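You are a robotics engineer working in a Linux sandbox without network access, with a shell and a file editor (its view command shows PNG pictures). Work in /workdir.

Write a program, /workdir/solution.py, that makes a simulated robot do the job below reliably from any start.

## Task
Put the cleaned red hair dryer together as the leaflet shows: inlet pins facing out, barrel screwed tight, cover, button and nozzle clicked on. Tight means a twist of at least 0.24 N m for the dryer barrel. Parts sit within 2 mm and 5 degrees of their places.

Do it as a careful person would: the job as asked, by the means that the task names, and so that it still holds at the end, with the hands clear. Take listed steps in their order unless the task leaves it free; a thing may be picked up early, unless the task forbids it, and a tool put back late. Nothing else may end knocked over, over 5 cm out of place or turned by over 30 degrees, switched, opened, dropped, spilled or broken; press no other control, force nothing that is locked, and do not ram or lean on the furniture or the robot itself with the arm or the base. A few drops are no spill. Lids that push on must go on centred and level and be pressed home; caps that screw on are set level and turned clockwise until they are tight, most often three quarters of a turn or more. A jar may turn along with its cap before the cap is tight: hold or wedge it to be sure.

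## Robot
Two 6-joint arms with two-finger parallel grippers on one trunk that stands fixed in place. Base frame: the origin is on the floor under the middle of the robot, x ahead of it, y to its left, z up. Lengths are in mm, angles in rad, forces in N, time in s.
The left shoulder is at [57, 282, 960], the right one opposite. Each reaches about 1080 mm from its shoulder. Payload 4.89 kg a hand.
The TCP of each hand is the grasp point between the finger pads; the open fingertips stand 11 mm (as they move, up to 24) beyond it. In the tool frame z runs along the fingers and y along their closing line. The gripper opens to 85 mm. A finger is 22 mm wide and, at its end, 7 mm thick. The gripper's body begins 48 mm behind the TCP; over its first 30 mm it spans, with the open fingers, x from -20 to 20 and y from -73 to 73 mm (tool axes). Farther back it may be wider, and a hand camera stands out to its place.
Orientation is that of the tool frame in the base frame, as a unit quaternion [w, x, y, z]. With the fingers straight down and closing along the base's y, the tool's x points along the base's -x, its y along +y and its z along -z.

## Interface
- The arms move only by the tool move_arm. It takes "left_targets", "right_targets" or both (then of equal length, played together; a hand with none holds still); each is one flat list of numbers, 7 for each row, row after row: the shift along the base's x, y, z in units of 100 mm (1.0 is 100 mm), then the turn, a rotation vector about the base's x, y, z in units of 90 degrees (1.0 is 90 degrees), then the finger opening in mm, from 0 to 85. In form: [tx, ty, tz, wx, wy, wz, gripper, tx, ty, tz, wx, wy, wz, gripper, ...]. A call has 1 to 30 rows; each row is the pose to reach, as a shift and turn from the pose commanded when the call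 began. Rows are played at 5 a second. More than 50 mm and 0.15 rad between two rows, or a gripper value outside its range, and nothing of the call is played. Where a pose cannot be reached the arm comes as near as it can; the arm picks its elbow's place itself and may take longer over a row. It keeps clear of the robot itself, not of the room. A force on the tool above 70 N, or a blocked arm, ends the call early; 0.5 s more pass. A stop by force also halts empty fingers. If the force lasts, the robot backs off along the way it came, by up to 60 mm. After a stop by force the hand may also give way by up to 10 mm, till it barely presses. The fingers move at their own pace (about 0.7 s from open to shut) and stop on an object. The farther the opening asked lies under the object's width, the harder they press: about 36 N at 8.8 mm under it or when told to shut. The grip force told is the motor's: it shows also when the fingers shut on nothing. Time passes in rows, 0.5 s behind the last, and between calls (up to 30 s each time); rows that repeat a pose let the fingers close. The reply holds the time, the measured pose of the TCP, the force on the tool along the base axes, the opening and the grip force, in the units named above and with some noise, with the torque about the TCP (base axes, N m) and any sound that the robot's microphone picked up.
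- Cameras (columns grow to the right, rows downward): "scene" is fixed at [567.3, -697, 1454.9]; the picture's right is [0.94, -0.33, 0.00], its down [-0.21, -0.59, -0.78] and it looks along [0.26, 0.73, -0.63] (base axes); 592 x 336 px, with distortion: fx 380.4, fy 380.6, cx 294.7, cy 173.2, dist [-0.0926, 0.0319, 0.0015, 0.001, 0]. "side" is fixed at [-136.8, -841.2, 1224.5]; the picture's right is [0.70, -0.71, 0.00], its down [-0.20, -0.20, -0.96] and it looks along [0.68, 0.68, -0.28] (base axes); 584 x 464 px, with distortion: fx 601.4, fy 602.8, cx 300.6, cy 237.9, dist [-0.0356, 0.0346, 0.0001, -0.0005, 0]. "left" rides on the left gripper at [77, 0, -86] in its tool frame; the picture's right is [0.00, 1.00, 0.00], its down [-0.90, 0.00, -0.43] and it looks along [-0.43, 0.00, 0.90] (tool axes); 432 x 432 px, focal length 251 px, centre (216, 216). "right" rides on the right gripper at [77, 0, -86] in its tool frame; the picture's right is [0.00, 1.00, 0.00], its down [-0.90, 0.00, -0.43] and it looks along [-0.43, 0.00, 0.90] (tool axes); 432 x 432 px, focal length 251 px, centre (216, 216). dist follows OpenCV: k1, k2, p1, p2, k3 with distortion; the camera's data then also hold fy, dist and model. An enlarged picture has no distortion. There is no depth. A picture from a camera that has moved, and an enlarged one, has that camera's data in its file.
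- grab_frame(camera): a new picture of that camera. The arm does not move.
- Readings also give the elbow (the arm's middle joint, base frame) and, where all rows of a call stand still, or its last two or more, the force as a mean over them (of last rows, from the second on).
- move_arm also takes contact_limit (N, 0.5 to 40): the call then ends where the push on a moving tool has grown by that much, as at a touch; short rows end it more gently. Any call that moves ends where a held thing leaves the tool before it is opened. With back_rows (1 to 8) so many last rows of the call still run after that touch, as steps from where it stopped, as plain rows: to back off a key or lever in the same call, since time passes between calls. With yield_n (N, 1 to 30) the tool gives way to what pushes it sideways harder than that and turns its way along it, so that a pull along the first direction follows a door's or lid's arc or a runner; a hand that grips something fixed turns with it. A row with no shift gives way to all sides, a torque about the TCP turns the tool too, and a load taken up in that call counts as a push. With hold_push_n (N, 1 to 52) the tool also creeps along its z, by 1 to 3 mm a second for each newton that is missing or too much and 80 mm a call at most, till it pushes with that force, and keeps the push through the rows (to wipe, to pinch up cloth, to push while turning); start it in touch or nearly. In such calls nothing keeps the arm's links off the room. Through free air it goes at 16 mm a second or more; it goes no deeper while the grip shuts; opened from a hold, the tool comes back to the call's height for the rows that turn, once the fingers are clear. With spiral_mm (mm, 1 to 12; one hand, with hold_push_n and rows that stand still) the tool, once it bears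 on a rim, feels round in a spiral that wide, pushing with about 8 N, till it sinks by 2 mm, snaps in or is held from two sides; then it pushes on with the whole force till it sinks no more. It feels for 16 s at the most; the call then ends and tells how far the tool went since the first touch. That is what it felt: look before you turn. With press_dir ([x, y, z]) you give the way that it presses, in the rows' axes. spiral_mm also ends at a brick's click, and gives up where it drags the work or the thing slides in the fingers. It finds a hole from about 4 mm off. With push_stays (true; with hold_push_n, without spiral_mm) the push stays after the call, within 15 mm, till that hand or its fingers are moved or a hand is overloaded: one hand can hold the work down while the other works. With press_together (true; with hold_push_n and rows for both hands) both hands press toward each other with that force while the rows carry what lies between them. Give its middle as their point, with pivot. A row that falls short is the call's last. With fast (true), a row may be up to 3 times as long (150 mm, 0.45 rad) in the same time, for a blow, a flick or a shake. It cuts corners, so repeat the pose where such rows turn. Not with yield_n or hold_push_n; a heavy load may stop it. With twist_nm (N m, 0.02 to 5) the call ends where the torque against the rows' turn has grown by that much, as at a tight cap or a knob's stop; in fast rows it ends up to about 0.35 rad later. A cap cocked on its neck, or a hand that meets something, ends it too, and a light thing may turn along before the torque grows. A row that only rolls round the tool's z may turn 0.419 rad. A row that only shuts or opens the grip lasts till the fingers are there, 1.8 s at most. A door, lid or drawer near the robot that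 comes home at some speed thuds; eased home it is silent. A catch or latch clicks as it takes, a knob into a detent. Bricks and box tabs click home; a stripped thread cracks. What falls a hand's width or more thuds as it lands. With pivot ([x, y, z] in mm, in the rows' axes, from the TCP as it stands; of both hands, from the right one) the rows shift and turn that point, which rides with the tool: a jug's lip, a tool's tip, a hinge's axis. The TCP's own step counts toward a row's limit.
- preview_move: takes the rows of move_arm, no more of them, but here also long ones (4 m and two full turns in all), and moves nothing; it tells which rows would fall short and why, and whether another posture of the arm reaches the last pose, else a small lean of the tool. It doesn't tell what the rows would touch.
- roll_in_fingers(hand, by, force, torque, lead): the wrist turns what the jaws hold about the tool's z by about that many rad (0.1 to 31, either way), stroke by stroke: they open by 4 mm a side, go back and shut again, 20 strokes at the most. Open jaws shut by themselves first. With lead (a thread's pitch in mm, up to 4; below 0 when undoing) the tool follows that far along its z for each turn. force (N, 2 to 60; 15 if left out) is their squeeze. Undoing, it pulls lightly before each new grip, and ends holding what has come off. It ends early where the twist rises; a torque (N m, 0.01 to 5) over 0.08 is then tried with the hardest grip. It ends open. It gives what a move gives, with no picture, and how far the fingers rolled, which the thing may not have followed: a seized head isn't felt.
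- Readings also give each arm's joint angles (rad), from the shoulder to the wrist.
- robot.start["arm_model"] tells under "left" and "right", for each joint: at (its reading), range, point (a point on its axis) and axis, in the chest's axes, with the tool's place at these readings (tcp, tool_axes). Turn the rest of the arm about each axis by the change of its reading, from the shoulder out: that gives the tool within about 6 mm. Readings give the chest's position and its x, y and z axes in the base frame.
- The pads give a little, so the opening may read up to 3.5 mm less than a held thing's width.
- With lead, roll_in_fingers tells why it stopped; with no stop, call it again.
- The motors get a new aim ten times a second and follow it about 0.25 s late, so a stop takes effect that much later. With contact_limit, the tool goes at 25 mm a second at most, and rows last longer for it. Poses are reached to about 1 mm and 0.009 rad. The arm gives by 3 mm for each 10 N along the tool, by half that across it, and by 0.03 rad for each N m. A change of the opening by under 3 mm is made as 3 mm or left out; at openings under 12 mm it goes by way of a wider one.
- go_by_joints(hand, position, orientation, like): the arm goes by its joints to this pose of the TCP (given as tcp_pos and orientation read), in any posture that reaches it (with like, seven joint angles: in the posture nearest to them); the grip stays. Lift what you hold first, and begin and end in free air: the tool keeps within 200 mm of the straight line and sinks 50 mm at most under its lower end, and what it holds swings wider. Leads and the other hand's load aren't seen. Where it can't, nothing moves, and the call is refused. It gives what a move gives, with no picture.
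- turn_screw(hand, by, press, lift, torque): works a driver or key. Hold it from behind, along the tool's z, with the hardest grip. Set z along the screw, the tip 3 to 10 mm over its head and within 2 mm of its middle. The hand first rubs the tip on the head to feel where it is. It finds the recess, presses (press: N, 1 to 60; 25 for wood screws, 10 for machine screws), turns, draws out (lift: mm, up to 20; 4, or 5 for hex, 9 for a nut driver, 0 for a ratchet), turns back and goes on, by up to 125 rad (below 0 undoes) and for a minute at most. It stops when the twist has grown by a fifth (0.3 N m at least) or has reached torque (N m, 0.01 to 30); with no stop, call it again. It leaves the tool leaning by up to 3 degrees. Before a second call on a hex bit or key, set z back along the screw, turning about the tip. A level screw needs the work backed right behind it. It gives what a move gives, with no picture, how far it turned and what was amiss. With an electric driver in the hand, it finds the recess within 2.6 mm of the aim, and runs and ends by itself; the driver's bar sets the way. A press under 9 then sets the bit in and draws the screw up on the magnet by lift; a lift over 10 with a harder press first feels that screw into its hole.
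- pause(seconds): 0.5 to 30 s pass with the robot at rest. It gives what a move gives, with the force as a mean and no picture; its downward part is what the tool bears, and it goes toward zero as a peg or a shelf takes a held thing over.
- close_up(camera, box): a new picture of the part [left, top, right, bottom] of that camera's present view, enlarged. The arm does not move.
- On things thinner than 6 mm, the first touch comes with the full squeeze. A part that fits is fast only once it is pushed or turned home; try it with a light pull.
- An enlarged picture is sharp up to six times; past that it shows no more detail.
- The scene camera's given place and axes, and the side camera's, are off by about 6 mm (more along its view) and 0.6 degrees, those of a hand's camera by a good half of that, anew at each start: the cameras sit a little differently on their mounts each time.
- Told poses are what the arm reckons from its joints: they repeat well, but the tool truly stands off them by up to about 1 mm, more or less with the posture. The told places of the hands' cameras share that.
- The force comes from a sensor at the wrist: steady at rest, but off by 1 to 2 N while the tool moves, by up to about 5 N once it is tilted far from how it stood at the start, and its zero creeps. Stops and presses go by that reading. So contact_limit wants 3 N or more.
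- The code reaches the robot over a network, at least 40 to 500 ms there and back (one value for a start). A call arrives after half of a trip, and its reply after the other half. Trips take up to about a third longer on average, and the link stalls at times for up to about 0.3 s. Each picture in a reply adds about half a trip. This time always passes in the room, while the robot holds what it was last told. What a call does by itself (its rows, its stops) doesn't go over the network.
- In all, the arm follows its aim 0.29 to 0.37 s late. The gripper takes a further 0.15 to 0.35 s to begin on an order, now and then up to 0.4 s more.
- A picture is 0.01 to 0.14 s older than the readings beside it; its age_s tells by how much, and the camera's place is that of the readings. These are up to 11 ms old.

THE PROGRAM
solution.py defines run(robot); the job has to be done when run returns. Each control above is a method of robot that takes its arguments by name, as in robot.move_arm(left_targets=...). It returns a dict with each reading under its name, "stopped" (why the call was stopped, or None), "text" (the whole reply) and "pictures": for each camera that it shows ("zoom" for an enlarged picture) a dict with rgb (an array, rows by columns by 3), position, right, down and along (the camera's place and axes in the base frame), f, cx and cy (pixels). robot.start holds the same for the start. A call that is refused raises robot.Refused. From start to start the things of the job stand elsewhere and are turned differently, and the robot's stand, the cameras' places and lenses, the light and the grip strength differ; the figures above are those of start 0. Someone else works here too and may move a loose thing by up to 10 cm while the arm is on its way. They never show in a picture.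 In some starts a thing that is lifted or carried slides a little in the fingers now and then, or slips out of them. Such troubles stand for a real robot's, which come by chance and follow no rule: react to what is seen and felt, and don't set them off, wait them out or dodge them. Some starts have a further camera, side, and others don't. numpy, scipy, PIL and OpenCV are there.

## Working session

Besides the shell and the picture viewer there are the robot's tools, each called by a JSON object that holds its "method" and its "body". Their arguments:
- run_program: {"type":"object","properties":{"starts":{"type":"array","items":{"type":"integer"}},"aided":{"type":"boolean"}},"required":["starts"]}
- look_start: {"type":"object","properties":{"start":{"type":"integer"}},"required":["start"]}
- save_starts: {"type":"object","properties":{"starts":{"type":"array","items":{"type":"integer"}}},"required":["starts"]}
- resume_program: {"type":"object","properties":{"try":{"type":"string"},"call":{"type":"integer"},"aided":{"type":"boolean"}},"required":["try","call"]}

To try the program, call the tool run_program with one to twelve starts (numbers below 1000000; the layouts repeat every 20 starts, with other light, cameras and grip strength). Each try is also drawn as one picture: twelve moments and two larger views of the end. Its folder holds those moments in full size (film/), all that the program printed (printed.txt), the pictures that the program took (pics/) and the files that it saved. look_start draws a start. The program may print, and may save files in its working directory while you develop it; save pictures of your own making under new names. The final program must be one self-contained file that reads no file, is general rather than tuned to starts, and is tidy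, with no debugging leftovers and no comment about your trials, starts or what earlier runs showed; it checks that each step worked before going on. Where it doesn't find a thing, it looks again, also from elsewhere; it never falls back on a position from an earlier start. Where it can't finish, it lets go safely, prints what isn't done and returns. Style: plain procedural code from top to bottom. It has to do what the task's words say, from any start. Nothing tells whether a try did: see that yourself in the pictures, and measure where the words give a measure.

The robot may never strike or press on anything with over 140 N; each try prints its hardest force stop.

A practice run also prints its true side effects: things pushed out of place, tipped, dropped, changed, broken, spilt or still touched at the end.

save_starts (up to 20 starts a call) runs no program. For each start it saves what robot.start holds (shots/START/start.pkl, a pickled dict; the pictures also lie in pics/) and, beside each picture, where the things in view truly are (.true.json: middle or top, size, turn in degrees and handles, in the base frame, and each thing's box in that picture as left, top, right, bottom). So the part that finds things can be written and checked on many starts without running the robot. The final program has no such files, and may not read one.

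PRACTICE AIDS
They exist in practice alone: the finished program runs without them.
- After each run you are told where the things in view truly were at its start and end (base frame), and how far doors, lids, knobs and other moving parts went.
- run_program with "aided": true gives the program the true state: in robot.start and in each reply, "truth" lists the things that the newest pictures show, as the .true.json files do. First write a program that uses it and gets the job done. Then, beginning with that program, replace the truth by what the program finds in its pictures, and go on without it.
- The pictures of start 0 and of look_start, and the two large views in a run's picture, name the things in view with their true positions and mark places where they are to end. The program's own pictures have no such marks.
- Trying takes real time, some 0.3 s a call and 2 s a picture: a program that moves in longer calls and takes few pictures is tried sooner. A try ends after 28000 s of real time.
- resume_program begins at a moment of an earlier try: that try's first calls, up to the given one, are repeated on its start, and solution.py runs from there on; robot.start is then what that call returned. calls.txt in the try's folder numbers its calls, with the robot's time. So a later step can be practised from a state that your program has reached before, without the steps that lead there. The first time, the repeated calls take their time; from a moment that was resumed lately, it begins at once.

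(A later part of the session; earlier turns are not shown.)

```bash
cd /workdir && cat src/40_arm.py src/55_search.py
```

```text
# ---------------------------------------------------------------- the arms

DOWN = turn(Y, 180)  # fingers straight down, closing along the base's y
CAMERA = shift(77, 0, -86) @ turn(Y, -25.45) @ turn(Z, 90)  # in the tool's frame, as built
EYE = {hand: CAMERA for hand in HANDS}  # the same, as measured
TINT = {hand: np.zeros(3) for hand in HANDS}  # the hue that each hand's camera gives the table
UPPER_ARM, FOREARM, WRIST_OFFSET, WRIST_LINK, HAND_LENGTH = 425.0, 392.0, 134.0, 100.0, 242.0
MAX_SPAN, MAX_ROLL = 809.0, 163.0


def side(hand):
    return 1.0 if hand == "left" else -1.0


def shoulder(hand):
    return np.array([60.0, 420.0 * side(hand), 960.0])


def other_hand(hand):
    return HANDS[1 - HANDS.index(hand)]


@lru_cache(None)
def parked(hand):
    return placed(turn(Y, -15) @ DOWN, (480, 300 * side(hand), 1080))


def near_parked(hand, points):
    """Whether any of the points is close to this hand or its wrist, where they wait while the other hand works."""
    back, offsets = -parked(hand)[:3, 2], points - parked(hand)[:3, 3]
    return np.linalg.norm(offsets - np.outer(np.clip(offsets @ back, 0, 340), back), axis=1).min() < 180


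def posture(hand, tool):
    """Inverse kinematics: the roll joint's angle and the places of elbow and wrist, or None if out of reach."""
    wrist = tool[:3, 3] - HAND_LENGTH * tool[:3, 2] - shoulder(hand)
    distance = np.hypot(wrist[0], wrist[1])
    if distance < 300:
        return None
    swing = np.arctan2(wrist[1], wrist[0]) + side(hand) * np.arcsin(WRIST_OFFSET / distance)
    out, across = np.array([np.cos(swing), np.sin(swing), 0]), np.array([-np.sin(swing), np.cos(swing), 0])
    link = unit(np.cross(tool[:3, 2], across))
    bend = wrist - WRIST_LINK * link
    u, z = bend @ out, bend[2]
    span = np.hypot(u, z)
    roll = heading([-link @ tool[:3, 0], -link @ tool[:3, 1]])
    if not 330 < span < MAX_SPAN or abs(tool[:3, 2] @ across) > 0.9 or abs(roll) > MAX_ROLL or link @ out < -0.1:
        return None
    lift = np.arctan2(z, u) + np.arccos((span ** 2 + UPPER_ARM ** 2 - FOREARM ** 2) / (2 * span * UPPER_ARM))
    elbow = UPPER_ARM * (np.cos(lift) * out + np.sin(lift) * Z)
    forearm_end = u * out + z * Z
    joints = [wrist, bend, forearm_end, 0.7 * forearm_end + 0.3 * elbow, 0.35 * forearm_end + 0.65 * elbow, elbow]
    joints = np.array(joints) + shoulder(hand)
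    if near_parked(other_hand(hand), np.vstack([joints, tool[:3, 3], tool[:3, 3] - 120 * tool[:3, 2]])):
        return None
    return dict(roll=roll, span=span, joints=joints)


def tip_length(opening):
    """How far the fingertips stand beyond the TCP."""
    return float(np.interp(opening, (14, 28, 42, 55, 70, 85), (24.6, 24.0, 22.6, 20.3, 16.6, 11.6)))


def gripper_boxes(opening):
    """The hand as boxes in the tool's frame: rows of low and high corners, with the two pads first."""
    half, tip = opening / 2, tip_length(opening)
    finger = [((-11, half, tip - 38), (11, half + 6.7, tip)), ((-8, half + 6.7, tip - 44), (8, half + 14, tip - 6)),
              ((-14, half + 2, tip - 58), (14, half + 35, tip - 43))]
    for share in (0.17, 0.5, 0.83):
        y, z = half + 8 + share * (5 - half), tip - 45 - share * (tip + 37)
        finger.append(((-20, y - 10, z - 11), (20, y + 10, z + 11)))
        y, z = half + 28 + share * (38 - half), tip - 52 - share * (22 + tip + 0.25 * opening)
        finger.append(((-14, y - 12, z - 11), (14, y + 9, z + 11)))
    right = np.array(finger, float)
    left = np.sort(right * (1, -1, 1), axis=1)
    body = [((-20, -43, -100), (20, 43, -49)), ((-38, -38, -200), (38, 38, -100)), ((62, -16, -122), (103, 16, -83)),
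            ((38, -6, -132), (62, 6, -105)), ((-58, -20, -128), (-28, 20, -84))]
    return np.concatenate([right[:1], left[:1], right[1:], left[1:], body])


@lru_cache(None)
def gripper_cloud(opening):
    """Points on the hand's outside, and the height each should keep over things."""
    points, height = [], []
    for k, (low, high) in enumerate(gripper_boxes(opening)):
        steps = np.ceil((high - low) / (4 if k < 2 else 9)).astype(int) + 1
        grid = np.stack(np.meshgrid(*[np.linspace(a, b, n) for a, b, n in zip(low, high, steps)]), -1).reshape(-1, 3)
        grid = grid[np.any(np.isclose(grid, low) | np.isclose(grid, high), axis=1)]
        if k < 2:  # the pads' tips are chamfered
            grid[:, 0] *= np.where(grid[:, 2] > high[2] - 1, 0.75, 1)
        points.append(grid)
        height.append(np.clip((tip_length(opening) - grid[:, 2]) / 8, 0.8, 8))
    return np.concatenate(points), np.concatenate(height)


@lru_cache(None)
def gripper_shape(opening):
    """What the hand hides from its own camera."""
    return shape(*[block("black", *zip(low - 0.8, high + 0.8)) for low, high in gripper_boxes(opening)[:-4]], spacing=20)


def open_pads_shape():
    """The two finger pads at the widest opening, each a rubber face on a backing."""
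    face = np.array([(10.93, -25.93), (-10.93, -25.93), (-10.93, 8.31), (-8.02, 11.5), (8.02, 11.5), (10.93, 8.31)])

    def slab(y0, y1):
        return loft("black", [[(k * x, y, k * z) for x, z in face] for y, k in ((y0, 0), (y0, 1), (y1, 1), (y1, 0))])

    return shape(slab(42.78, 44.31), slab(44.31, 49.44), slab(-44.31, -42.78), slab(-49.44, -44.31), spacing=1.5)


# ---------------------------------------------------------------- searching pictures for things

# log(red / green) and log(blue / green) less the table's, each with its spread; and lightness against the surroundings
COLOURS = dict(red=(0.71, 0.25, -0.14, 0.2, -3, 3), green=(-0.52, 0.18, -0.26, 0.17, -3, 3),
               blue=(-0.4, 0.22, 0.46, 0.24, -3, 3), yellow=(0.17, 0.15, -0.85, 0.35, -3, 3),
               black=(0, 0.13, 0.06, 0.21, -3, -0.6), grey=(0.01, 0.11, 0.03, 0.17, -0.9, -0.1),
               tan=(0.09, 0.09, -0.11, 0.11, -1.1, -0.1), white=(-0.02, 0.08, 0.1, 0.1, 0, 3),
               paper=(-0.03, 0.15, 0.1, 0.15, -0.3, 3))
DIRECTIONS, MARGIN, TILE, TILE_STEP = 8, 100, 48, 3


def layer_pixels(view, points):
    """Where the points lie in a view's layers, which have half its size and a margin."""
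    return pixels(view, points) / 2 + MARGIN


def colour_layers(view, pixel):
    """For each colour, how well each pixel goes with it; pixel is the size of one on the table."""
    (hues, light), scale = hues_and_lightness(view["rgb"]), min(1.0, pixel / 2.5)
    grey = cv2.resize(view["rgb"].mean(2).astype(np.uint8), None, fx=scale, fy=scale, interpolation=cv2.INTER_AREA)
    light = light - np.log(cv2.resize(cv2.medianBlur(grey, 71), light.shape[::-1]).astype(np.float32) + 8)
    u, _, v = np.float32(hues - view["tint"]).transpose(2, 0, 1)
    return {name: np.exp(-0.5 * (((u - u0) / du) ** 2 + ((v - v0) / dv) ** 2) ** 2
                         - 0.5 * ((light - np.clip(light, dark, bright)) / 0.2) ** 2)
            for name, (u0, du, v0, dv, dark, bright) in COLOURS.items()}


def cloth_mask(yellow, pixel):
    """The pixels of yellow patches too large to be a part."""
    mask = cv2.morphologyEx((yellow > 0.3).astype(np.uint8), cv2.MORPH_CLOSE, disc(9 / pixel))
    _, labels, stats, _ = cv2.connectedComponentsWithStats(cv2.morphologyEx(mask, cv2.MORPH_OPEN, disc(6 / pixel)))
    return ((labels > 0) & (stats[labels, cv2.CC_STAT_AREA] > (60 / pixel) ** 2)).astype(np.uint8)


def unexplained(view, known):
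    """The pixels that show neither the gripper, nor the cloth, nor any of the known (model, pose) pairs."""
    mask = 1 - view["cloth"]
    for model, pose in list(view["screens"]) + list(known):
        corners = apply(pose, model["faces"])
        corners = corners[apply(inv(view["eye"]), corners)[..., 2].min(1) > 15]
        for triangle in (pixels(view, corners) / 2).astype(np.int32):
            cv2.fillConvexPoly(mask, triangle, 0)
    return cv2.erode(mask, np.ones((3, 3), np.uint8))


def evidence(view, known):
    """Layers that tell for each pixel: is an edge of each direction near, has it each colour, is it unexplained."""
    if "layers" not in view:
        pixel = (view["eye"][2, 3] - ROOM["table"]) / max(0.5, -view["eye"][2, 2]) / view["f"]
        near = disc(CELL * max(1, 2.2 / pixel))
        edges = []
        for a in np.arange(DIRECTIONS) * np.pi / DIRECTIONS:
            slopes = (cv2.addWeighted(view["gx"], np.cos(b), view["gy"], np.sin(b), 0, dtype=cv2.CV_32F)
                      for b in (a, a + np.pi / 2))
            along, across = (np.sqrt(np.einsum("ijk,ijk->ij", slope, slope)) for slope in slopes)
            clean = np.maximum(0, across - 1.5 * along - 1.5 * view["grain"])
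            edges.append(cv2.GaussianBlur(cv2.dilate(clean / (clean + 300), near), (0, 0), 1.0)[::2, ::2].copy())
        colours = colour_layers(view, pixel)
        view["cloth"] = cloth_mask(colours["yellow"], 2 * pixel)
        view["layers"] = (255 * np.array(edges + list(colours.values()) + [np.ones_like(edges[0])])).astype(np.uint8)
    view["unexplained"] = unexplained(view, known)
    return np.pad(view["layers"] * view["unexplained"], ((0, 0), (MARGIN, MARGIN), (MARGIN, MARGIN)))


@lru_cache(None)
def aspect(name, direction):
    """An even choice of what shows of a model from a direction: edge points, their tangents, skin points, colours."""
    model, eye = MODELS[name], unit(direction) * 2000
    edge = outline(model, np.eye(4), eye)
    length = np.cumsum(model["length"][edge] * np.linalg.norm(np.cross(model["tangents"][edge], unit(eye)), axis=1))
    edge = edge[np.searchsorted(length, (np.arange(64) + 0.5) / 64 * length[-1])]
    facing = np.maximum(0, model["skin_normals"] @ unit(eye))
    skin = np.random.default_rng(0).choice(len(facing), 200, p=facing / facing.sum())
    skin = np.resize(skin[~hidden(model, eye, model["skin"][skin] + 0.3 * model["skin_normals"][skin])], 20)
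    colours = [list(COLOURS).index(colour) for colour in model["skin_colours"][skin]]
    return np.concatenate([model["points"][edge], model["skin"][skin]]), model["tangents"][edge], colours


def tile_scores(name, poses, offsets, views, layers):
    """How well the model goes with the pictures in each of the poses, shifted by each of the offsets."""
    sums = np.zeros((4, len(poses), len(offsets)), np.float32)
    middle = apply(poses[0], MODELS[name]["corners"].mean(0))
    for view, stack in zip(views, layers):
        if not in_picture(view, pixels(view, middle), -25):
            continue
        toward = np.round(3.5 * unit(view["eye"][:3, 3] - middle) @ poses[:, :3, :3]).astype(int)
        points, tangents, colours = (np.array(a) for a in zip(*[aspect(name, tuple(d)) for d in toward]))
        turned = poses[:, :3, :3].transpose(0, 2, 1)
        points = points @ turned + poses[:, None, :3, 3]
        uv = layer_pixels(view, points)
        run = layer_pixels(view, points[:, :64] + tangents @ turned) - uv[:, :64]
        direction = np.round(np.arctan2(run[..., 1], run[..., 0]) * DIRECTIONS / np.pi).astype(int) % DIRECTIONS
        plane, row = stack[0].size, stack.shape[2]
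        at = np.clip(uv, 0, row - 1).astype(int) @ (1, row)
        steps = np.round(layer_pixels(view, middle + offsets) - layer_pixels(view, middle)).astype(int) @ (1, row)
        lookups = (at[:, :64] + plane * direction, at[:, :64:4] + plane * (len(stack) - 1),
                   at[:, 64:] + plane * (DIRECTIONS + colours), at[:, 64::2] + plane * (len(stack) - 1))
        for total, index in zip(sums, lookups):
            for k in range(0, len(poses), 100):
                values = stack.take(index[k:k + 100, :, None] + steps, mode="clip")
                total[k:k + 100] += values.sum(1, np.uint16) / (255 * index.shape[1])
    return sums[0] / (sums[1] + 0.5) * np.minimum(1, sums[2] / (sums[3] + 0.1))


def centred(model, pose):
    """The pose shifted till the model stands over the origin, with its foot at zero."""
    corners = apply(pose, model["corners"])
    low, high = corners.min(0), corners.max(0)
    return shift(*-(low + high)[:2] / 2, -low[2]) @ pose


@lru_cache(None)
def resting_turns(name):
    """The model in all its ways of resting and at close headings, centred over the origin with its foot at zero."""
    model, poses = MODELS[name], []
    for rest in PARTS[name]["rests"] if name in PARTS else [np.eye(4)]:
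        pose = centred(model, rest)
        span = PARTS[name]["repeat"] if name in PARTS and abs(rest[2, 2]) > 0.99 else 360
        radius = max(20, np.linalg.norm(apply(pose, model["corners"])[:, :2], axis=1).max())
        count = int(np.radians(span) * radius / 7) + 1
        poses += [turn(Z, k * span / count) @ pose for k in range(count)]
    return np.array(poses)


def tile_poses(name, spot):
    """The poses that a thing may have near a spot: on the table, on the board, or leaning on the board's edge."""
    turns, on_table = resting_turns(name), shift(spot[0], spot[1], ROOM["table"])
    if name == "housing":
        return shift(z=BOARD_THICKNESS) @ on_table @ turns
    if name == "leaflet":
        return on_table @ turns[turns[:, :3, 0] @ WHERE["board"][:3, 1] > 0.9]
    beyond = board_distance(spot)
    heights = [0] * int(beyond.max() > -TILE / 2) + [BOARD_THICKNESS] * int(beyond.max() < TILE / 2)
    poses = [shift(z=height) @ on_table @ turns for height in heights]
    for k in (0, 1):
        if -TILE * 0.7 < beyond[k] < TILE * 1.2 and beyond[1 - k] < TILE:
            outward = WHERE["board"][:3, k] * np.sign(apply(inv(WHERE["board"]), spot)[k] - BOARD_MIDDLE[k])
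            upright = turns[turns[:, 2, 2] > 0.99]
            poses += [shift(z=7) @ on_table @ turn(np.cross(Z, outward), lean) @ upright for lean in (12, 23)]
    return np.concatenate(poses)


@lru_cache(None)
def any_turns(name):
    """The part in its ways of resting and in many other orientations, centred over the origin with its foot at zero."""
    poses = np.tile(np.eye(4), (400 + 10 * int(PARTS[name]["repeat"]), 1, 1))
    poses[:, :3, :3] = Rotation.random(len(poses), 0).as_matrix()
    return np.array([*resting_turns(name), *[centred(MODELS[name], pose) for pose in poses]])


def perched_poses(name, spot, offsets, heights):
    """Level by level, poses in which a part lies on or leans against the things near a spot, each with its offsets."""
    poses, skin = shift(spot[0], spot[1], ROOM["table"]) @ any_turns(name), MODELS[name]["skin"]
    points = skin[::len(skin) // 60] @ poses[:, :3, :3].transpose(0, 2, 1) + poses[:, None, :3, 3]
    lifts = np.stack([np.sort(heights[cells(points + offset)] - points[..., 2], axis=1)[:, -2] for offset in offsets], 1)
    levels = np.round(np.maximum(lifts, 0) / 6)
    for level in np.unique(levels):
        rows = np.any(levels == level, axis=1)
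        yield shift(z=6 * level) @ poses[rows], levels[rows] == level


def likely_spots(name, views, layers, heights):
    """The middles of those tiles of the table where the pictures show edges and the thing's main colour."""
    model, every = MODELS[name], slice(None, None, int(TILE / CELL))
    colour = max(COLOURS, key=lambda c: np.sum(model["skin_colours"] == c))
    spots = (grid_points() + (heights[..., None] + 20) * Z)[every, every].reshape(-1, 3)
    found, seen = np.zeros((2, len(spots)))
    for view, stack in zip(views, layers):
        uv = pixels(view, spots)
        size = TILE * view["f"] / np.linalg.norm(spots - view["eye"][:3, 3], axis=1) / 2
        edges = stack[:DIRECTIONS].max(0) > 110
        sums = cv2.integral((edges & (stack[DIRECTIONS + list(COLOURS).index(colour)] > 110)).astype(np.uint8))
        (u0, v0), (u1, v1) = (np.clip(layer_pixels(view, spots).T + sign * 0.75 * size, 0, len(edges)).astype(int)
                              for sign in (-1, 1))
        found += in_picture(view, uv, -20) * (sums[v1, u1] - sums[v0, u1] - sums[v1, u0] + sums[v0, u0]) / size ** 2
        seen += in_picture(view, uv, 10)
    return spots[found > 0.02 * np.maximum(seen, 1)]


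def colour_match(name, pose, views, others):
    """The share of the model's visible skin that has its colour in the pictures, and is not taken by other things."""
    matches, in_front = [0.0], name in PARTS and over_housing(middle_of(name, pose))
    for view in views:
        toward = np.round(3.5 * unit(apply(inv(pose), view["eye"][:3, 3]))).astype(int)
        points, _, colours = aspect(name, tuple(toward))
        points = apply(pose, points[64:])
        shows = ~screened(view, points, others)
        u, v = pixels(view, points[shows]).astype(int).T // 2
        layer = DIRECTIONS + np.array(colours)[shows]
        matches += list(view["layers"][layer, v, u] * (1 if in_front else 0.3 + 0.7 * view["unexplained"][v, u]))
    return np.mean(matches) / 255


def in_place(without=()):
    """The (model, pose) pairs of the things whose places are known."""
    return [(MODELS[name], pose) for name, pose in WHERE.items() if name not in without]


def screens_of(name, pose):
    """Those other things that are near enough to hide some of the named one."""
    middle = middle_of(name, pose)
    return [(model, at) for model, at in in_place([name])
            if np.linalg.norm((apply(at, model["corners"]) - middle)[:, :2], axis=1).min() < 110]


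def plausibility(name, pose, others, doubt):
    """From 0 to 1: does the part stand free of the others, and does it rest on the ground or on them, within doubt mm?"""
    points, above = skin_of(name, pose)[::10], middle_of(name, pose) + 2000 * Z
    covered = [hidden(other, apply(inv(at), above), apply(inv(at), points)).mean() for other, at in others]
    gap = off_ground(MODELS[name], pose)
    if gap > 0 and others:
        near = cKDTree(np.concatenate([apply(at, other["skin"][::3]) for other, at in others]))
        gap = min(gap, near.query(points)[0].min())
    return (1 - max(covered, default=0)) / (1 + (gap / doubt) ** 4)


def rated(name, pose, views, width=0.9):
    """A score from 0 to 1 for a pose: do edges and colours go with the pictures, and could the thing lie like that?"""
    others = screens_of(name, pose)
    score = agreement(MODELS[name], pose, views, others, width) * colour_match(name, pose, views, others) ** 0.5
    if name in PARTS:
        score *= plausibility(name, pose, others, 2 + 6.5 * width)
    return score * (1 if pose[2, 2] > 0.8 else 0.9 if pose[2, 2] > -0.7 else 0.7) ** (width / 0.9) ** 2


def rough_matches(name, views, around, reach, avoid, perched):
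    """For each tile and each way up, the poses that go best with the pictures, as (score, way up, pose)."""
    layers = [evidence(view, in_place([name, *ASSEMBLED * perched])) for view in views]
    steps = np.arange(TILE_STEP - TILE, TILE, 2 * TILE_STEP) / 2
    offsets = np.array([(x, y, 0) for x in steps for y in steps])
    table = np.full(GRID_SIZE, ROOM["table"])
    heights = height_map([name]) if "board" in WHERE else table
    taken = np.abs((ROOM["fixed"] if perched else heights) - table) > 45
    for up in np.arange(0, PARTS[name]["snug"] + 1, 8.5) if perched else ():  # in its seat, it is partly hidden
        seats = shift(z=up) @ np.array(seat_poses(name))
        yield 1.0, 9, seats[tile_scores(name, seats, np.zeros((1, 3)), views, layers).argmax()]
    tops = np.minimum(cv2.dilate(heights, disc(TILE / 2)), table + 150)
    for spot in likely_spots(name, views, layers, tops if perched else table):
        free = ~taken[cells(spot + offsets)]
        for place in avoid:
            free &= np.linalg.norm((spot + offsets - place)[:, :2], axis=1) > 15
        if not free.any() or (around is not None and np.linalg.norm((spot - around)[:2]) > reach):
            continue
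        for poses, allowed in perched_poses(name, spot, offsets, heights) if perched else [(tile_poses(name, spot), 1)]:
            scores = tile_scores(name, poses, offsets, views, layers) * free * allowed
            ways = np.round(poses[:, 2, :3] / 1.5) @ (1, 3, 9)
            for way in np.unique(ways):
                for k in np.argsort(-scores.max(1) * (ways == way))[:2]:
                    yield scores[k].max(), way, shift(*offsets[scores[k].argmax()]) @ poses[k]


def search(name, views, around=None, reach=60.0, avoid=(), tries=10, perched=False):
    """The likely poses of a thing in the pictures as (score, pose), the best first.

    It is sought within reach of a point and off the places to avoid; perched, also on top of other things and aslant.
    """
    model, found, tried = MODELS[name], [(0.0, None)], []
    hits = rough_matches(name, views, around, reach, avoid, perched)
    for score, way, pose in sorted(hits, key=lambda hit: -hit[0] * (1.15 if hit[1] == 9 else 1)):
        middle = apply(pose, model["corners"].mean(0))
        if len(tried) == tries or score < 0.8 * found[0][0]:
            break
        if sum(w == way and np.linalg.norm(middle - m) < 20 for w, m in tried) < (3 if way == 9 else 2):
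            tried.append((way, middle))
            near = [view for view in views if in_picture(view, pixels(view, middle), -10)]
            stiff = (0.02,) * 6 if perched else (0.02, 0.02, 8, 3, 3, 0.02)
            pose = fit(model, pose, near, screens_of(name, pose), (2.5, 1.6, 1.1, 0.8), stiff)
            found = sorted(found + [(rated(name, pose, near), pose)], key=lambda option: -option[0])
    return found


def cloth_heights(views):
    """The heights of what the pictures show as a large yellow heap, for each cell of the table."""
    points = grid_points()[::3, ::3]
    heights = np.zeros(points.shape[:2], np.float32)
    for height in range(0, 150, 10):
        shown, seen = np.zeros((2, *heights.shape))
        for view in views:
            uv = pixels(view, points + (ROOM["table"] + height) * Z)
            shown += sample(view["cloth"], uv / 2) * in_picture(view, uv)
            seen += in_picture(view, uv)
        heights[(shown > 0) & (shown == seen)] = ROOM["table"] + height + 10
    return cv2.dilate(cv2.resize(heights, GRID_SIZE[::-1], interpolation=cv2.INTER_NEAREST), disc(6))


def map_room(views):
    """Measures the board and the leaflet, and notes the heights of all that must be left alone."""
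    WHERE.pop("sheet", None)
    board, housing = MODELS["board"], in_place(["board"])
    WHERE["board"] = placed(levelled(fit(board, WHERE["housing"], views, housing, (3, 3, 2, 1.2, 0.7), FLAT)),
                            WHERE["housing"][:3, 3])
    for view in views:  # from so far off, each picture is a little out of line with the others
        view["eye"] = WHERE["board"] @ inv(fit(board, WHERE["board"], [view], housing, (3, 2, 1), FLAT)) @ view["eye"]
    points = grid_points()
    ROOM["fixed"] = ground(points).astype(np.float32)
    behind_board = apply(WHERE["board"], (*BOARD_MIDDLE + (0, BOARD_HALF[1] + 100), 0))
    score, sheet = search("leaflet", views, behind_board, 200)[0]
    if score < 0.2:
        raise Trouble("the leaflet is not seen")
    WHERE["sheet"] = sheet
    along, across, _ = (apply(inv(WHERE["board"]), points) - (*BOARD_MIDDLE, 0)).transpose(2, 0, 1)
    ROOM["fixed"] = np.maximum(ROOM["fixed"], cloth_heights(views))
    ROOM["fixed"][along < -BOARD_HALF[0] - TO_WALL] = 2000
    ROOM["fixed"][across < -BOARD_HALF[1] - TO_TABLE_EDGE] -= 50
```

```bash
cd /workdir && cat src/60_motion.py src/70_plan.py
```

```text
# ---------------------------------------------------------------- moving and looking

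LINK = dict(robot=None, reading={}, heard=[])
AIM = {}  # the pose that each hand was last told to take
OPENING = {}  # the opening that each hand was last told to have


class Trouble(Exception):
    """A step did not go as planned; the caller looks again and tries anew."""


def act(control, **arguments):
    robot = LINK["robot"]
    try:
        reply = getattr(robot, control)(**arguments)
    except robot.Refused as refusal:
        raise Trouble(f"{control} was refused: {refusal}") from refusal
    LINK["reading"].update(reply)
    LINK["heard"].append(str(reply.get("heard")))
    return reply


def reading(hand, what):
    return np.array(LINK["reading"][f"{hand}_{what}"], float)


def tool_pose(hand):
    pose = shift(*reading(hand, "tcp_pos"))
    pose[:3, :3] = Rotation.from_quat(np.roll(reading(hand, "orientation"), -1)).as_matrix()
    return pose


def play(hand, poses, opening=None, **options):
    """Plays up to 30 poses as one call, and keeps track of where the hand is aimed."""
    start = AIM[hand]
    opening = OPENING[hand] = OPENING[hand] if opening is None else float(np.clip(opening, 0, 85))
    rows = [[*(pose[:3, 3] - start[:3, 3]) / 100, *rotvec_between(start, pose) / (np.pi / 2), opening] for pose in poses]
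    reply = act("move_arm", **{f"{hand}_targets": [float(v) for row in rows for v in row]}, **options)
    now = tool_pose(hand)
    strayed = (np.linalg.norm(now[:3, 3] - poses[-1][:3, 3]) > 2.5
               or np.linalg.norm(rotvec_between(now, poses[-1])) > 0.02)
    if reply["stopped"] or "hold_push_n" in options:
        AIM[hand] = now
    elif np.linalg.norm(reading(hand, "ft_force")) > 7:  # the arm gives way, but keeps its aim
        AIM[hand] = poses[-1]
    else:
        AIM[hand] = now if strayed else between(poses[-1], now, 0.25)
    return reply


def follow(hand, poses, opening=None, **options):
    """Plays any number of poses through free air."""
    for k in range(0, len(poses), 28):
        reply = play(hand, poses[k:k + 28], opening, **options)
        if reply["stopped"]:
            raise Trouble(f"the {hand} arm was stopped: {reply['stopped']}")
    if np.linalg.norm(tool_pose(hand)[:3, 3] - poses[-1][:3, 3]) > 8:
        raise Trouble(f"the {hand} arm fell short of its goal")


def line(start, end, step):
    count = int(np.clip(np.linalg.norm(end[:3, 3] - start[:3, 3]) / step + 1, 1, 28))
    count = max(count, int(np.linalg.norm(rotvec_between(start, end)) / 0.1) + 1)
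    return [between(start, end, k / count) for k in range(1, count + 1)]


def set_fingers(hand, opening):
    return play(hand, [AIM[hand]] * 3, opening)


def travel(hand, goal, opening=None):
    """Takes the hand and what it holds to the goal, clear of everything; the fingers take the opening on the way."""
    other = other_hand(hand)
    if np.linalg.norm(AIM[other][:3, 3] - parked(other)[:3, 3]) > 30 and not np.allclose(goal, parked(hand)):
        travel(other, parked(other))
    width, maps = float(reading(hand, "width")), relief()
    openings = width, width if opening is None else opening
    way = find_way(hand, AIM[hand], goal, openings, maps, HELD.get(hand))
    if way is None:
        raise Trouble(f"the {hand} arm has no clear way")
    rise, across, descent = way
    if rise and openings[1] > width + 3:
        follow(hand, rise)
    else:
        across = rise + across
    if not descent or clearance(hand, goal, max(openings), over_loose_parts(maps), HELD.get(hand), 10):
        follow(hand, across + descent, opening)
    else:
        follow(hand, across + across[-1:] * (3 - len(across)), opening)
        follow(hand, descent, contact_limit=10)


def photograph(hand, box):
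    """An enlarged picture of a box of the hand camera's view, with the fingers noted as hiding part of it."""
    picture = act("close_up", camera=hand, box=[int(v) for v in box])["pictures"]["zoom"]
    view = make_view(picture, tool_pose(hand) @ EYE[hand])
    return dict(view, tint=TINT[hand], screens=[(gripper_shape(round(float(reading(hand, "width")))), tool_pose(hand))])


def calibrate(hand):
    """Measures how the hand's camera sits, from how it sees the open fingers."""
    pads, EYE[hand] = open_pads_shape(), CAMERA
    boxes = ((80, 170, 352, 432), (60, 245, 195, 380), (237, 245, 372, 380))
    views = [dict(photograph(hand, box), eye=CAMERA, screens=[]) for box in boxes]
    rough = [fit(pads, shift(*offset), views[:1], widths=(4, 3, 2, 1.2, 0.6), stiff=(0.02,) * 3 + (30,) * 3)
             for offset in ((0, 0, 0), (4, 0, 0), (-4, 0, 0), (0, 4, 0), (0, -4, 0))]
    pose = max(rough, key=lambda p: agreement(pads, p, views[:1]))
    pose = fit(pads, pose, views, widths=(0.8, 0.5, 0.3, 0.25, 0.2))
    if agreement(pads, pose, views, width=0.25) < 0.45:
        raise Trouble(f"the {hand} camera does not make out the fingers")
    EYE[hand] = inv(pose) @ CAMERA


def picture_of(hand, points, border=10.0):
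    """A picture that just takes in the points and a border round them."""
    q = apply(inv(tool_pose(hand) @ EYE[hand]), points)
    depth = np.maximum(q[:, 2:], 20)
    uv = 216 + 251 * q[:, :2] / depth
    size = int(np.clip(np.ptp(uv, axis=0).max() + 2 * border * 251 / depth.mean(), 72, 432))
    corner = np.clip((uv.min(0) + uv.max(0) - size) / 2, 0, 432 - size).astype(int)
    return photograph(hand, [*corner, *(corner + size)])


def in_sight(eye, points, heights):
    """The share of the points that nothing in the height map hides from the eye."""
    rays = points[:, None] + np.arange(8, 200, 3.0)[:, None] * unit(eye - points)[:, None]
    return np.mean(np.all(rays[..., 2] > heights[cells(rays)], axis=1))


def viewpoint(hand, points, seen_from=(), without=(), facing=None, slant=40.0):
    """A tool pose whose camera sees the points well, from another side than the rays seen_from, and its ray; or None."""
    maps, clear = over_loose_parts(relief()), height_map(without)
    middle = (points.min(0) + points.max(0)) / 2
    spread = np.linalg.norm(points - middle, axis=1).max()
    probes = points[::max(1, len(points) // 24)]
    options = []
    for yaw, pitch, row, distance in product(range(-150, 180, 20), (10, -5, -20, -35), (120, 195), range(200, 401, 40)):
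        tool = turn(Z, yaw) @ turn(Y, pitch) @ DOWN
        ray = unit((tool @ CAMERA)[:3, :3] @ (0, (row - 216) / 251, 1))
        tool = placed(tool, middle - distance * ray - apply(tool, CAMERA[:3, 3]))
        if spread / distance > (0.42 if row < 150 else 0.27) or not posture(hand, tool):
            continue
        apart = min([angle(ray, d) for d in seen_from] + [50])
        cost = (distance / 120 + abs(angle(ray, -Z) - slant) / 25 + (50 - apart) / 10
                + np.linalg.norm(rotvec_between(AIM[hand], tool)) * 0.25
                + (0 if facing is None else angle(-ray, facing) / 12))
        options.append((cost, tool, ray))
    best = None
    for cost, tool, ray in sorted(options, key=lambda o: o[0]):
        if best and cost > best[0]:
            break
        if clearance(hand, tool, 85, maps, height=17) >= 20:
            cost += 6 * (1 - in_sight(apply(tool, CAMERA[:3, 3]), probes, clear))
            if best is None or cost < best[0]:
                best = cost, tool, ray
    return best and best[1:]


def overview(hand, tool):
    """A sharp picture of all that the camera sees in front of the fingers from this pose, joined from four."""
    travel(hand, tool, 85)
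    parts = [[photograph(hand, (left, top, left + 144, top + 144)) for left in (72, 216)] for top in (0, 144)]
    first, rgb = parts[0][0], np.vstack([np.hstack([view["rgb"] for view in row]) for row in parts])
    view = make_view(dict(rgb=rgb, f=first["f"], cx=first["centre"][0], cy=first["centre"][1]), first["eye"])
    seam = slice(len(rgb) // 2 - 3, len(rgb) // 2 + 3)  # each quarter has an exposure of its own
    view["gx"][:, seam] = view["gy"][seam] = 0
    TINT[hand] = np.median(hues_and_lightness(rgb)[0], (0, 1))
    return dict(view, tint=TINT[hand], screens=first["screens"])


def over_table(y):
    return placed(turn(Y, -8) @ DOWN, (725, y, ROOM["table"] + 395))


# ---------------------------------------------------------------- choosing grasps

FAILED = []  # the tool's poses in grasps that did not work


def room_for_hand(name, grasp, width):
    """Whether the part leaves room for the hand when that holds it in this pose (given in the part's frame)."""
    points = apply(inv(grasp), MODELS[name]["skin"])
    across, beyond = np.abs(points[:, 0]), points[:, 2] - tip_length(width)
    alongside = (across < 12) & (beyond < 1) & (across + beyond < 9.6)
    boxes = gripper_boxes(width)[2:, :, None]
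    inside = np.all((points > boxes[:, 0] + 0.5) & (points < boxes[:, 1] - 0.5), axis=2)
    return not inside.any() and np.all(np.abs(points[alongside, 1]) < width / 2 + 0.8)


@lru_cache(None)
def grasps(name):
    """All ways to hold the part: the tool's pose in its frame, the width, how poor the hold is, if it can be fitted."""
    is_round, found = PARTS[name]["folds"] == 0, []
    for order, p in enumerate(PARTS[name]["pinches"]):
        swings = range(0, 181 if is_round else 360, 10)
        ways = [(0, d, k, True) for k, d in enumerate(p["fitting"])]
        ways += [(swing, d, k, False) for swing in swings for k, d in enumerate(p["depths"])]
        for swing, depth, rank, fitting in ways:
            along = apply(turn(p["axis"], swing), -Z if p["axis"][2] == 0 else X)
            pose = shift(*p["anchor"] + (depth - tip_length(p["width"])) * along)
            pose[:3, :3] = np.stack([np.cross(p["axis"], along), p["axis"], along], 1)
            if fitting or room_for_hand(name, pose, p["width"]):
                found += [dict(pose=turn(Z, yaw) @ pose @ turn(Z, flip), width=p["width"], fitting=fitting,
                               reach=tip_length(p["width"]) - depth, cost=0.6 * rank + 0.3 * min(order, 2))
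                          for yaw in range(0, 360 if is_round else 1, 10) for flip in (0, 180)[:2 - (is_round and not swing)]]
    return found


def strain(hand, tool):
    """A small cost for poses near the ends of the arm's reach or its wrist's roll; None if out of reach."""
    arm = posture(hand, tool)
    return arm and abs(arm["roll"]) / 250 + max(0, arm["span"] - 770) / 40


def doubt(tool):
    """A cost for a grasp that is much like some that have failed."""
    return 3 * sum(np.linalg.norm(pose[:3, 3] - tool[:3, 3]) < 12 and np.linalg.norm(rotvec_between(pose, tool)) < 0.3
                   for pose in FAILED)


def best_opening(hand, tool, width, maps):
    """The opening that leaves most room on the way in to a grasp, and that room; 0 if there is none."""
    best = 0, 0
    if clearance(hand, tool, width, maps):
        for gap in (7, 4.5, 2.5):
            opening = min(85, width + 2 * gap)
            if gap > best[1]:
                room = min(clearance(hand, tool @ shift(z=-back), opening, maps) for back in (0, 12, 25, 40))
                best = max(best, (opening, min(room, gap)), key=lambda option: option[1])
    return best


def seat_poses(name):
    """The part's equal poses in its seat, centred on the part that takes it."""
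    base, seat = PARTS[name]["base"], WHERE["housing"] @ PARTS[name]["seat"]
    if base in PARTS and base in ASSEMBLED:
        seat[:2, 3] = (WHERE[base] @ inv(PARTS[base]["seat"]) @ PARTS[name]["seat"])[:2, 3]
    return [seat @ turn(Z, yaw) for yaw in np.arange(0, 360, 360 / (PARTS[name]["folds"] or 24))]


def nearest_seat(name, pose):
    return min(seat_poses(name), key=lambda seat: np.linalg.norm(rotvec_between(seat, pose)))


def rise_over_seat(name):
    """How far the part has to be over its seat to be clear of what is already assembled."""
    seat = seat_poses(name)[0]
    points = skin_of(name, seat)[::4]
    heights = relief(loose_parts())[2]
    under = np.concatenate([seat[:3, 3] + share * (points - seat[:3, 3]) for share in (1, 0.5, 0.1)])
    return max(0.0, float(heights[cells(under)].max() - points[:, 2].min()))


def guided_height(name):
    """The height over its seat below which the part is guided from the sides."""
    return max(PARTS[name]["snug"] + 1.5, rise_over_seat(name) - 2)


def in_seat(name):
    """Whether the part stands straight in its seat, or only needs pushing down."""
    off = inv(nearest_seat(name, WHERE[name])) @ WHERE[name]
    return (np.hypot(off[0, 3], off[1, 3]) < 3 and off[2, 3] < guided_height(name) + 1 and angle(off[:3, 2], Z) < 8
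            and angle(off[:3, 0], X) < 12)


def choose_seat(hand, name, held, width, rise, maps):
    """Of the part's equal seats, the one that the hand gets it into best: (cost, turn about its axis), or None."""
    options = []
    for k, seat in enumerate(seat_poses(name)):
        tool = shift(z=PARTS[name]["drop"]) @ seat @ inv(held)
        costs = [strain(hand, shift(z=up) @ tool) for up in (0, rise + 20)]
        if None not in costs:
            side_on = abs(tool[:3, 0] @ WHERE["housing"][:3, 0]) * (PARTS[name]["folds"] == 0)
            options.append((max(costs) + 0.3 * side_on, k, tool))
    return next(((cost, k) for cost, k, tool in sorted(options, key=lambda o: o[0])
                 if clearance(hand, tool, width + 10, maps) >= 4), None)


def plan_fitting(name, without=()):
    """The best hand, grasp and opening to take the part in and put it straight into its seat; None if none will do."""
    maps, loose_maps = relief([name, *without]), relief([name, *without, *ASSEMBLED])
    rise, seating, best = rise_over_seat(name), {}, None
    for grasp, hand in product([g for g in grasps(name) if g["fitting"]], HANDS):
        tool = WHERE[name] @ grasp["pose"]
        effort = strain(hand, tool)
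        if effort is None or angle(tool[:3, 2], -Z) > 60:
            continue
        key = hand, (grasp["pose"][2, 3] if PARTS[name]["folds"] == 0 else id(grasp))
        if key not in seating:
            seating[key] = choose_seat(hand, name, inv(grasp["pose"]), grasp["width"], rise, loose_maps)
        if seating[key] is None or (best and grasp["cost"] + effort + seating[key][0] > best["cost"]):
            continue
        opening, room = best_opening(hand, tool, grasp["width"], maps)
        cost = grasp["cost"] + effort + seating[key][0] + doubt(tool) + 7 / max(room, 1e-3) - 1
        if room and (best is None or cost < best["cost"]):
            best = dict(cost=cost, name=name, hand=hand, grasp=grasp, approach=grasp["pose"], opening=opening, rest=None)
    return best


def free_spots(hand, without):
    """Level, free places within easy reach of this hand and of the left one, which reaches all seats; best first."""
    points, heights = grid_points()[::2, ::2], height_map(without)[::2, ::2]
    floor = ground(points)
    uneven = cv2.morphologyEx(floor.astype(np.float32), cv2.MORPH_GRADIENT, np.ones((3, 3))) > 1
    level, free = (cv2.distanceTransform(mask.astype(np.uint8), cv2.DIST_L2, 3) * 2 * CELL
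                   for mask in (~uneven, np.abs(heights - floor) < 1))
    merit = np.minimum(free, 100) - np.linalg.norm((points - WHERE["housing"][:3, 3])[..., :2], axis=2) / 12
    merit -= 2 * np.maximum(0, board_distance(points)[..., 0])
    for arm in (hand, "left"):
        reach = np.linalg.norm((points - shoulder(arm))[..., :2], axis=2)
        merit -= 2 * np.maximum(0, reach - 850) + np.maximum(0, 620 - reach)
    for place in FALLEN.values():
        merit -= np.maximum(0, 120 - np.linalg.norm((points - place)[..., :2], axis=2))
    merit[(level < 42) | (free < 45)] = -np.inf
    spots = []
    while len(spots) < 5 and merit.max() > -np.inf:
        at = np.unravel_index(merit.argmax(), merit.shape)
        spots.append(points[at] + floor[at] * Z)
        merit[np.linalg.norm(points - points[at], axis=2) < 60] = -np.inf
    return spots


def choose_spot(hand, name, held, width, rest, spots, maps, spare):
    """A pose in which the hand can stand the part down as it should rest, with some height to spare; or None."""
    middle = apply(rest, MODELS[name]["corners"].mean(0))
    for spot in spots:
        poses = [settled(MODELS[name], shift(*spot) @ turn(Z, yaw) @ shift(*-middle) @ rest) for yaw in range(0, 360, 20)]
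        options = [(strain(hand, pose @ inv(held)), k) for k, pose in enumerate(poses)]
        for _, k in sorted((effort + 0.5 * poses[k][0, 2], k) for effort, k in options if effort is not None):
            tool = shift(z=1 - spare) @ poses[k] @ inv(held)
            away = [tool, tool @ shift(z=-40), shift(z=50) @ tool]
            if clearance(hand, tool, width, maps, (name, held)) and min(clearance(hand, t, width + 14, maps) for t in away) >= 7:
                return poses[k]
    return None


def rests_from(name, grasp):
    """The ways the part may be stood down from this grasp, each with a cost: upright, nearer to that, or as it lies."""
    up = WHERE[name][2, :3]
    tilt, options = angle(up, Z), [(0, np.eye(4))]
    for stop, sign in product(PARTS[name]["stops"], (1, -1)):
        rest = turn(grasp["pose"][:3, 1], sign * stop)
        if stop < tilt - 40 and angle(rest[:3, 2], Z) > 10:
            options.append((4 + stop / 12, rest))
    return options + [(16, align(up, Z))] * int(tilt > 45)


def plan_standing(name, without=()):
    """The best way to take the part and stand it down on a free spot, upright or nearer to that; None if none."""
    maps, spots = relief([name, *without]), {hand: free_spots(hand, [name, *without]) for hand in HANDS}
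    options, places, best = [], {}, None
    for grasp, skew in product(grasps(name), (0, 6, -6) if PARTS[name]["folds"] else (0,)):
        approach = grasp["pose"] @ about(grasp["reach"] * Z, turn(X, skew)) if skew else grasp["pose"]
        tool = WHERE[name] @ approach
        if tool[2, 2] < -0.4 and abs(tool[2, 1]) < 0.5:
            for cost, rest in rests_from(name, grasp):
                leans = np.degrees(np.arccos(np.clip([-tool[2, 2], -(rest @ grasp["pose"])[2, 2]], -1, 1)))
                if leans[1] < 78:
                    cost += grasp["cost"] + leans @ leans / 1500 + 3 * abs(tool[2, 1]) + abs(skew) / 4
                    options.append((cost, grasp, approach, rest))
    for (cost, grasp, approach, rest), hand in product(sorted(options, key=lambda o: o[0]), HANDS):
        tool = WHERE[name] @ approach
        effort = strain(hand, tool)
        if effort is None or (best and cost + effort > best["cost"]):
            continue
        opening, room = best_opening(hand, tool, grasp["width"], maps)
        cost += effort + doubt(tool) + 7 / max(room, 1e-3) - 1
        if room and (best is None or cost < best["cost"]):
            key = hand, *(rest @ grasp["pose"])[2].round(2), grasp["width"], rest[2, 2]
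            if key not in places:
                places[key] = choose_spot(hand, name, inv(grasp["pose"]), grasp["width"], rest, spots[hand], maps, 0.7)
            if places[key] is not None:
                best = dict(cost=cost, name=name, hand=hand, grasp=grasp, approach=approach, opening=opening, rest=rest)
    return best


def drag_ways(name, maps):
    """The shifts by which the part can slide over the ground to more room or into better reach, the best first."""
    points, middle, heights = skin_of(name)[::6] + 2.5 * Z, middle_of(name), height_map([name])
    options = []
    for way in np.vstack([circle(length, 0, n=16) for length in (30, 60, 90)]):
        caught = [np.mean(points[:, 2] < heights[cells(points + share * way)]) for share in np.linspace(0, 1, 10)]
        if max(caught) <= caught[0] and board_distance(middle + way).max() < max(80, board_distance(middle).max()):
            reach = min(np.linalg.norm((middle + way - shoulder(hand))[:2]) for hand in HANDS)
            options.append((np.linalg.norm(way) / 15 + max(0, reach - 850) / 8 - margin_of(points + way, maps), way))
    return [way for _, way in sorted(options, key=lambda option: option[0])]


def plan_dragging(name):
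    """A way to drag the part, with shut fingers on its top, to where it can be taken: hand, start and end; or None."""
    pose, skin, maps = WHERE[name], skin_of(name), relief([name])
    top = skin[np.argmax(skin[:, 2] - 0.5 * np.linalg.norm((skin - middle_of(name))[:, :2], axis=1))]
    tools = [(hand, shift(*top) @ turn(Z, yaw) @ turn(Y, -lean) @ DOWN @ shift(z=-tip_length(0)))
             for lean, yaw, hand in product((0, 15, 30), range(-90, 91, 30), HANDS)]
    first = None
    for way in drag_ways(name, maps)[:12]:
        path = [shift(*share * way) @ shift(z=up) for share in (0, 0.33, 0.67, 1) for up in (0, 30)]
        plan = next(((hand, tool, shift(*way) @ tool) for hand, tool in tools if not doubt(shift(*way) @ tool)
                     and all(clearance(hand, step @ tool, 0, maps, height=-3) >= 4 for step in path)), None)
        WHERE[name] = settled(MODELS[name], shift(*way) @ pose)
        helps = plan and plan_standing(name)
        WHERE[name], first = pose, first or plan
        if helps:
            return plan
    return first


def plan_next(name, may_fit):
    """The next move toward fitting the part: fitting it, standing it up, or clearing away a part that is in the way."""
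    on_dryer = [other for other in loose_parts() if other != name and over_housing(skin_of(other), -3).any()]
    for plan in filter(None, map(plan_standing, on_dryer)):
        return plan
    middles = {n: middle_of(n) for n in loose_parts()}
    places = middles.pop(name), seat_poses(name)[0][:3, 3]
    distance = {n: min(np.linalg.norm((middle - place)[:2]) for place in places) for n, middle in middles.items()}
    neighbours = sorted((n for n in distance if distance[n] < 150), key=distance.get)
    for planner in (plan_fitting, plan_standing) if may_fit else (plan_standing,):
        plan = planner(name)
        if plan is None and neighbours and planner(name, neighbours):
            blocking = list(neighbours)
            for other in neighbours[::-1]:
                if planner(name, [n for n in blocking if n != other]):
                    blocking.remove(other)
            plan = next(filter(None, map(plan_standing, blocking)), None)
        if plan:
            return plan
    return None
```

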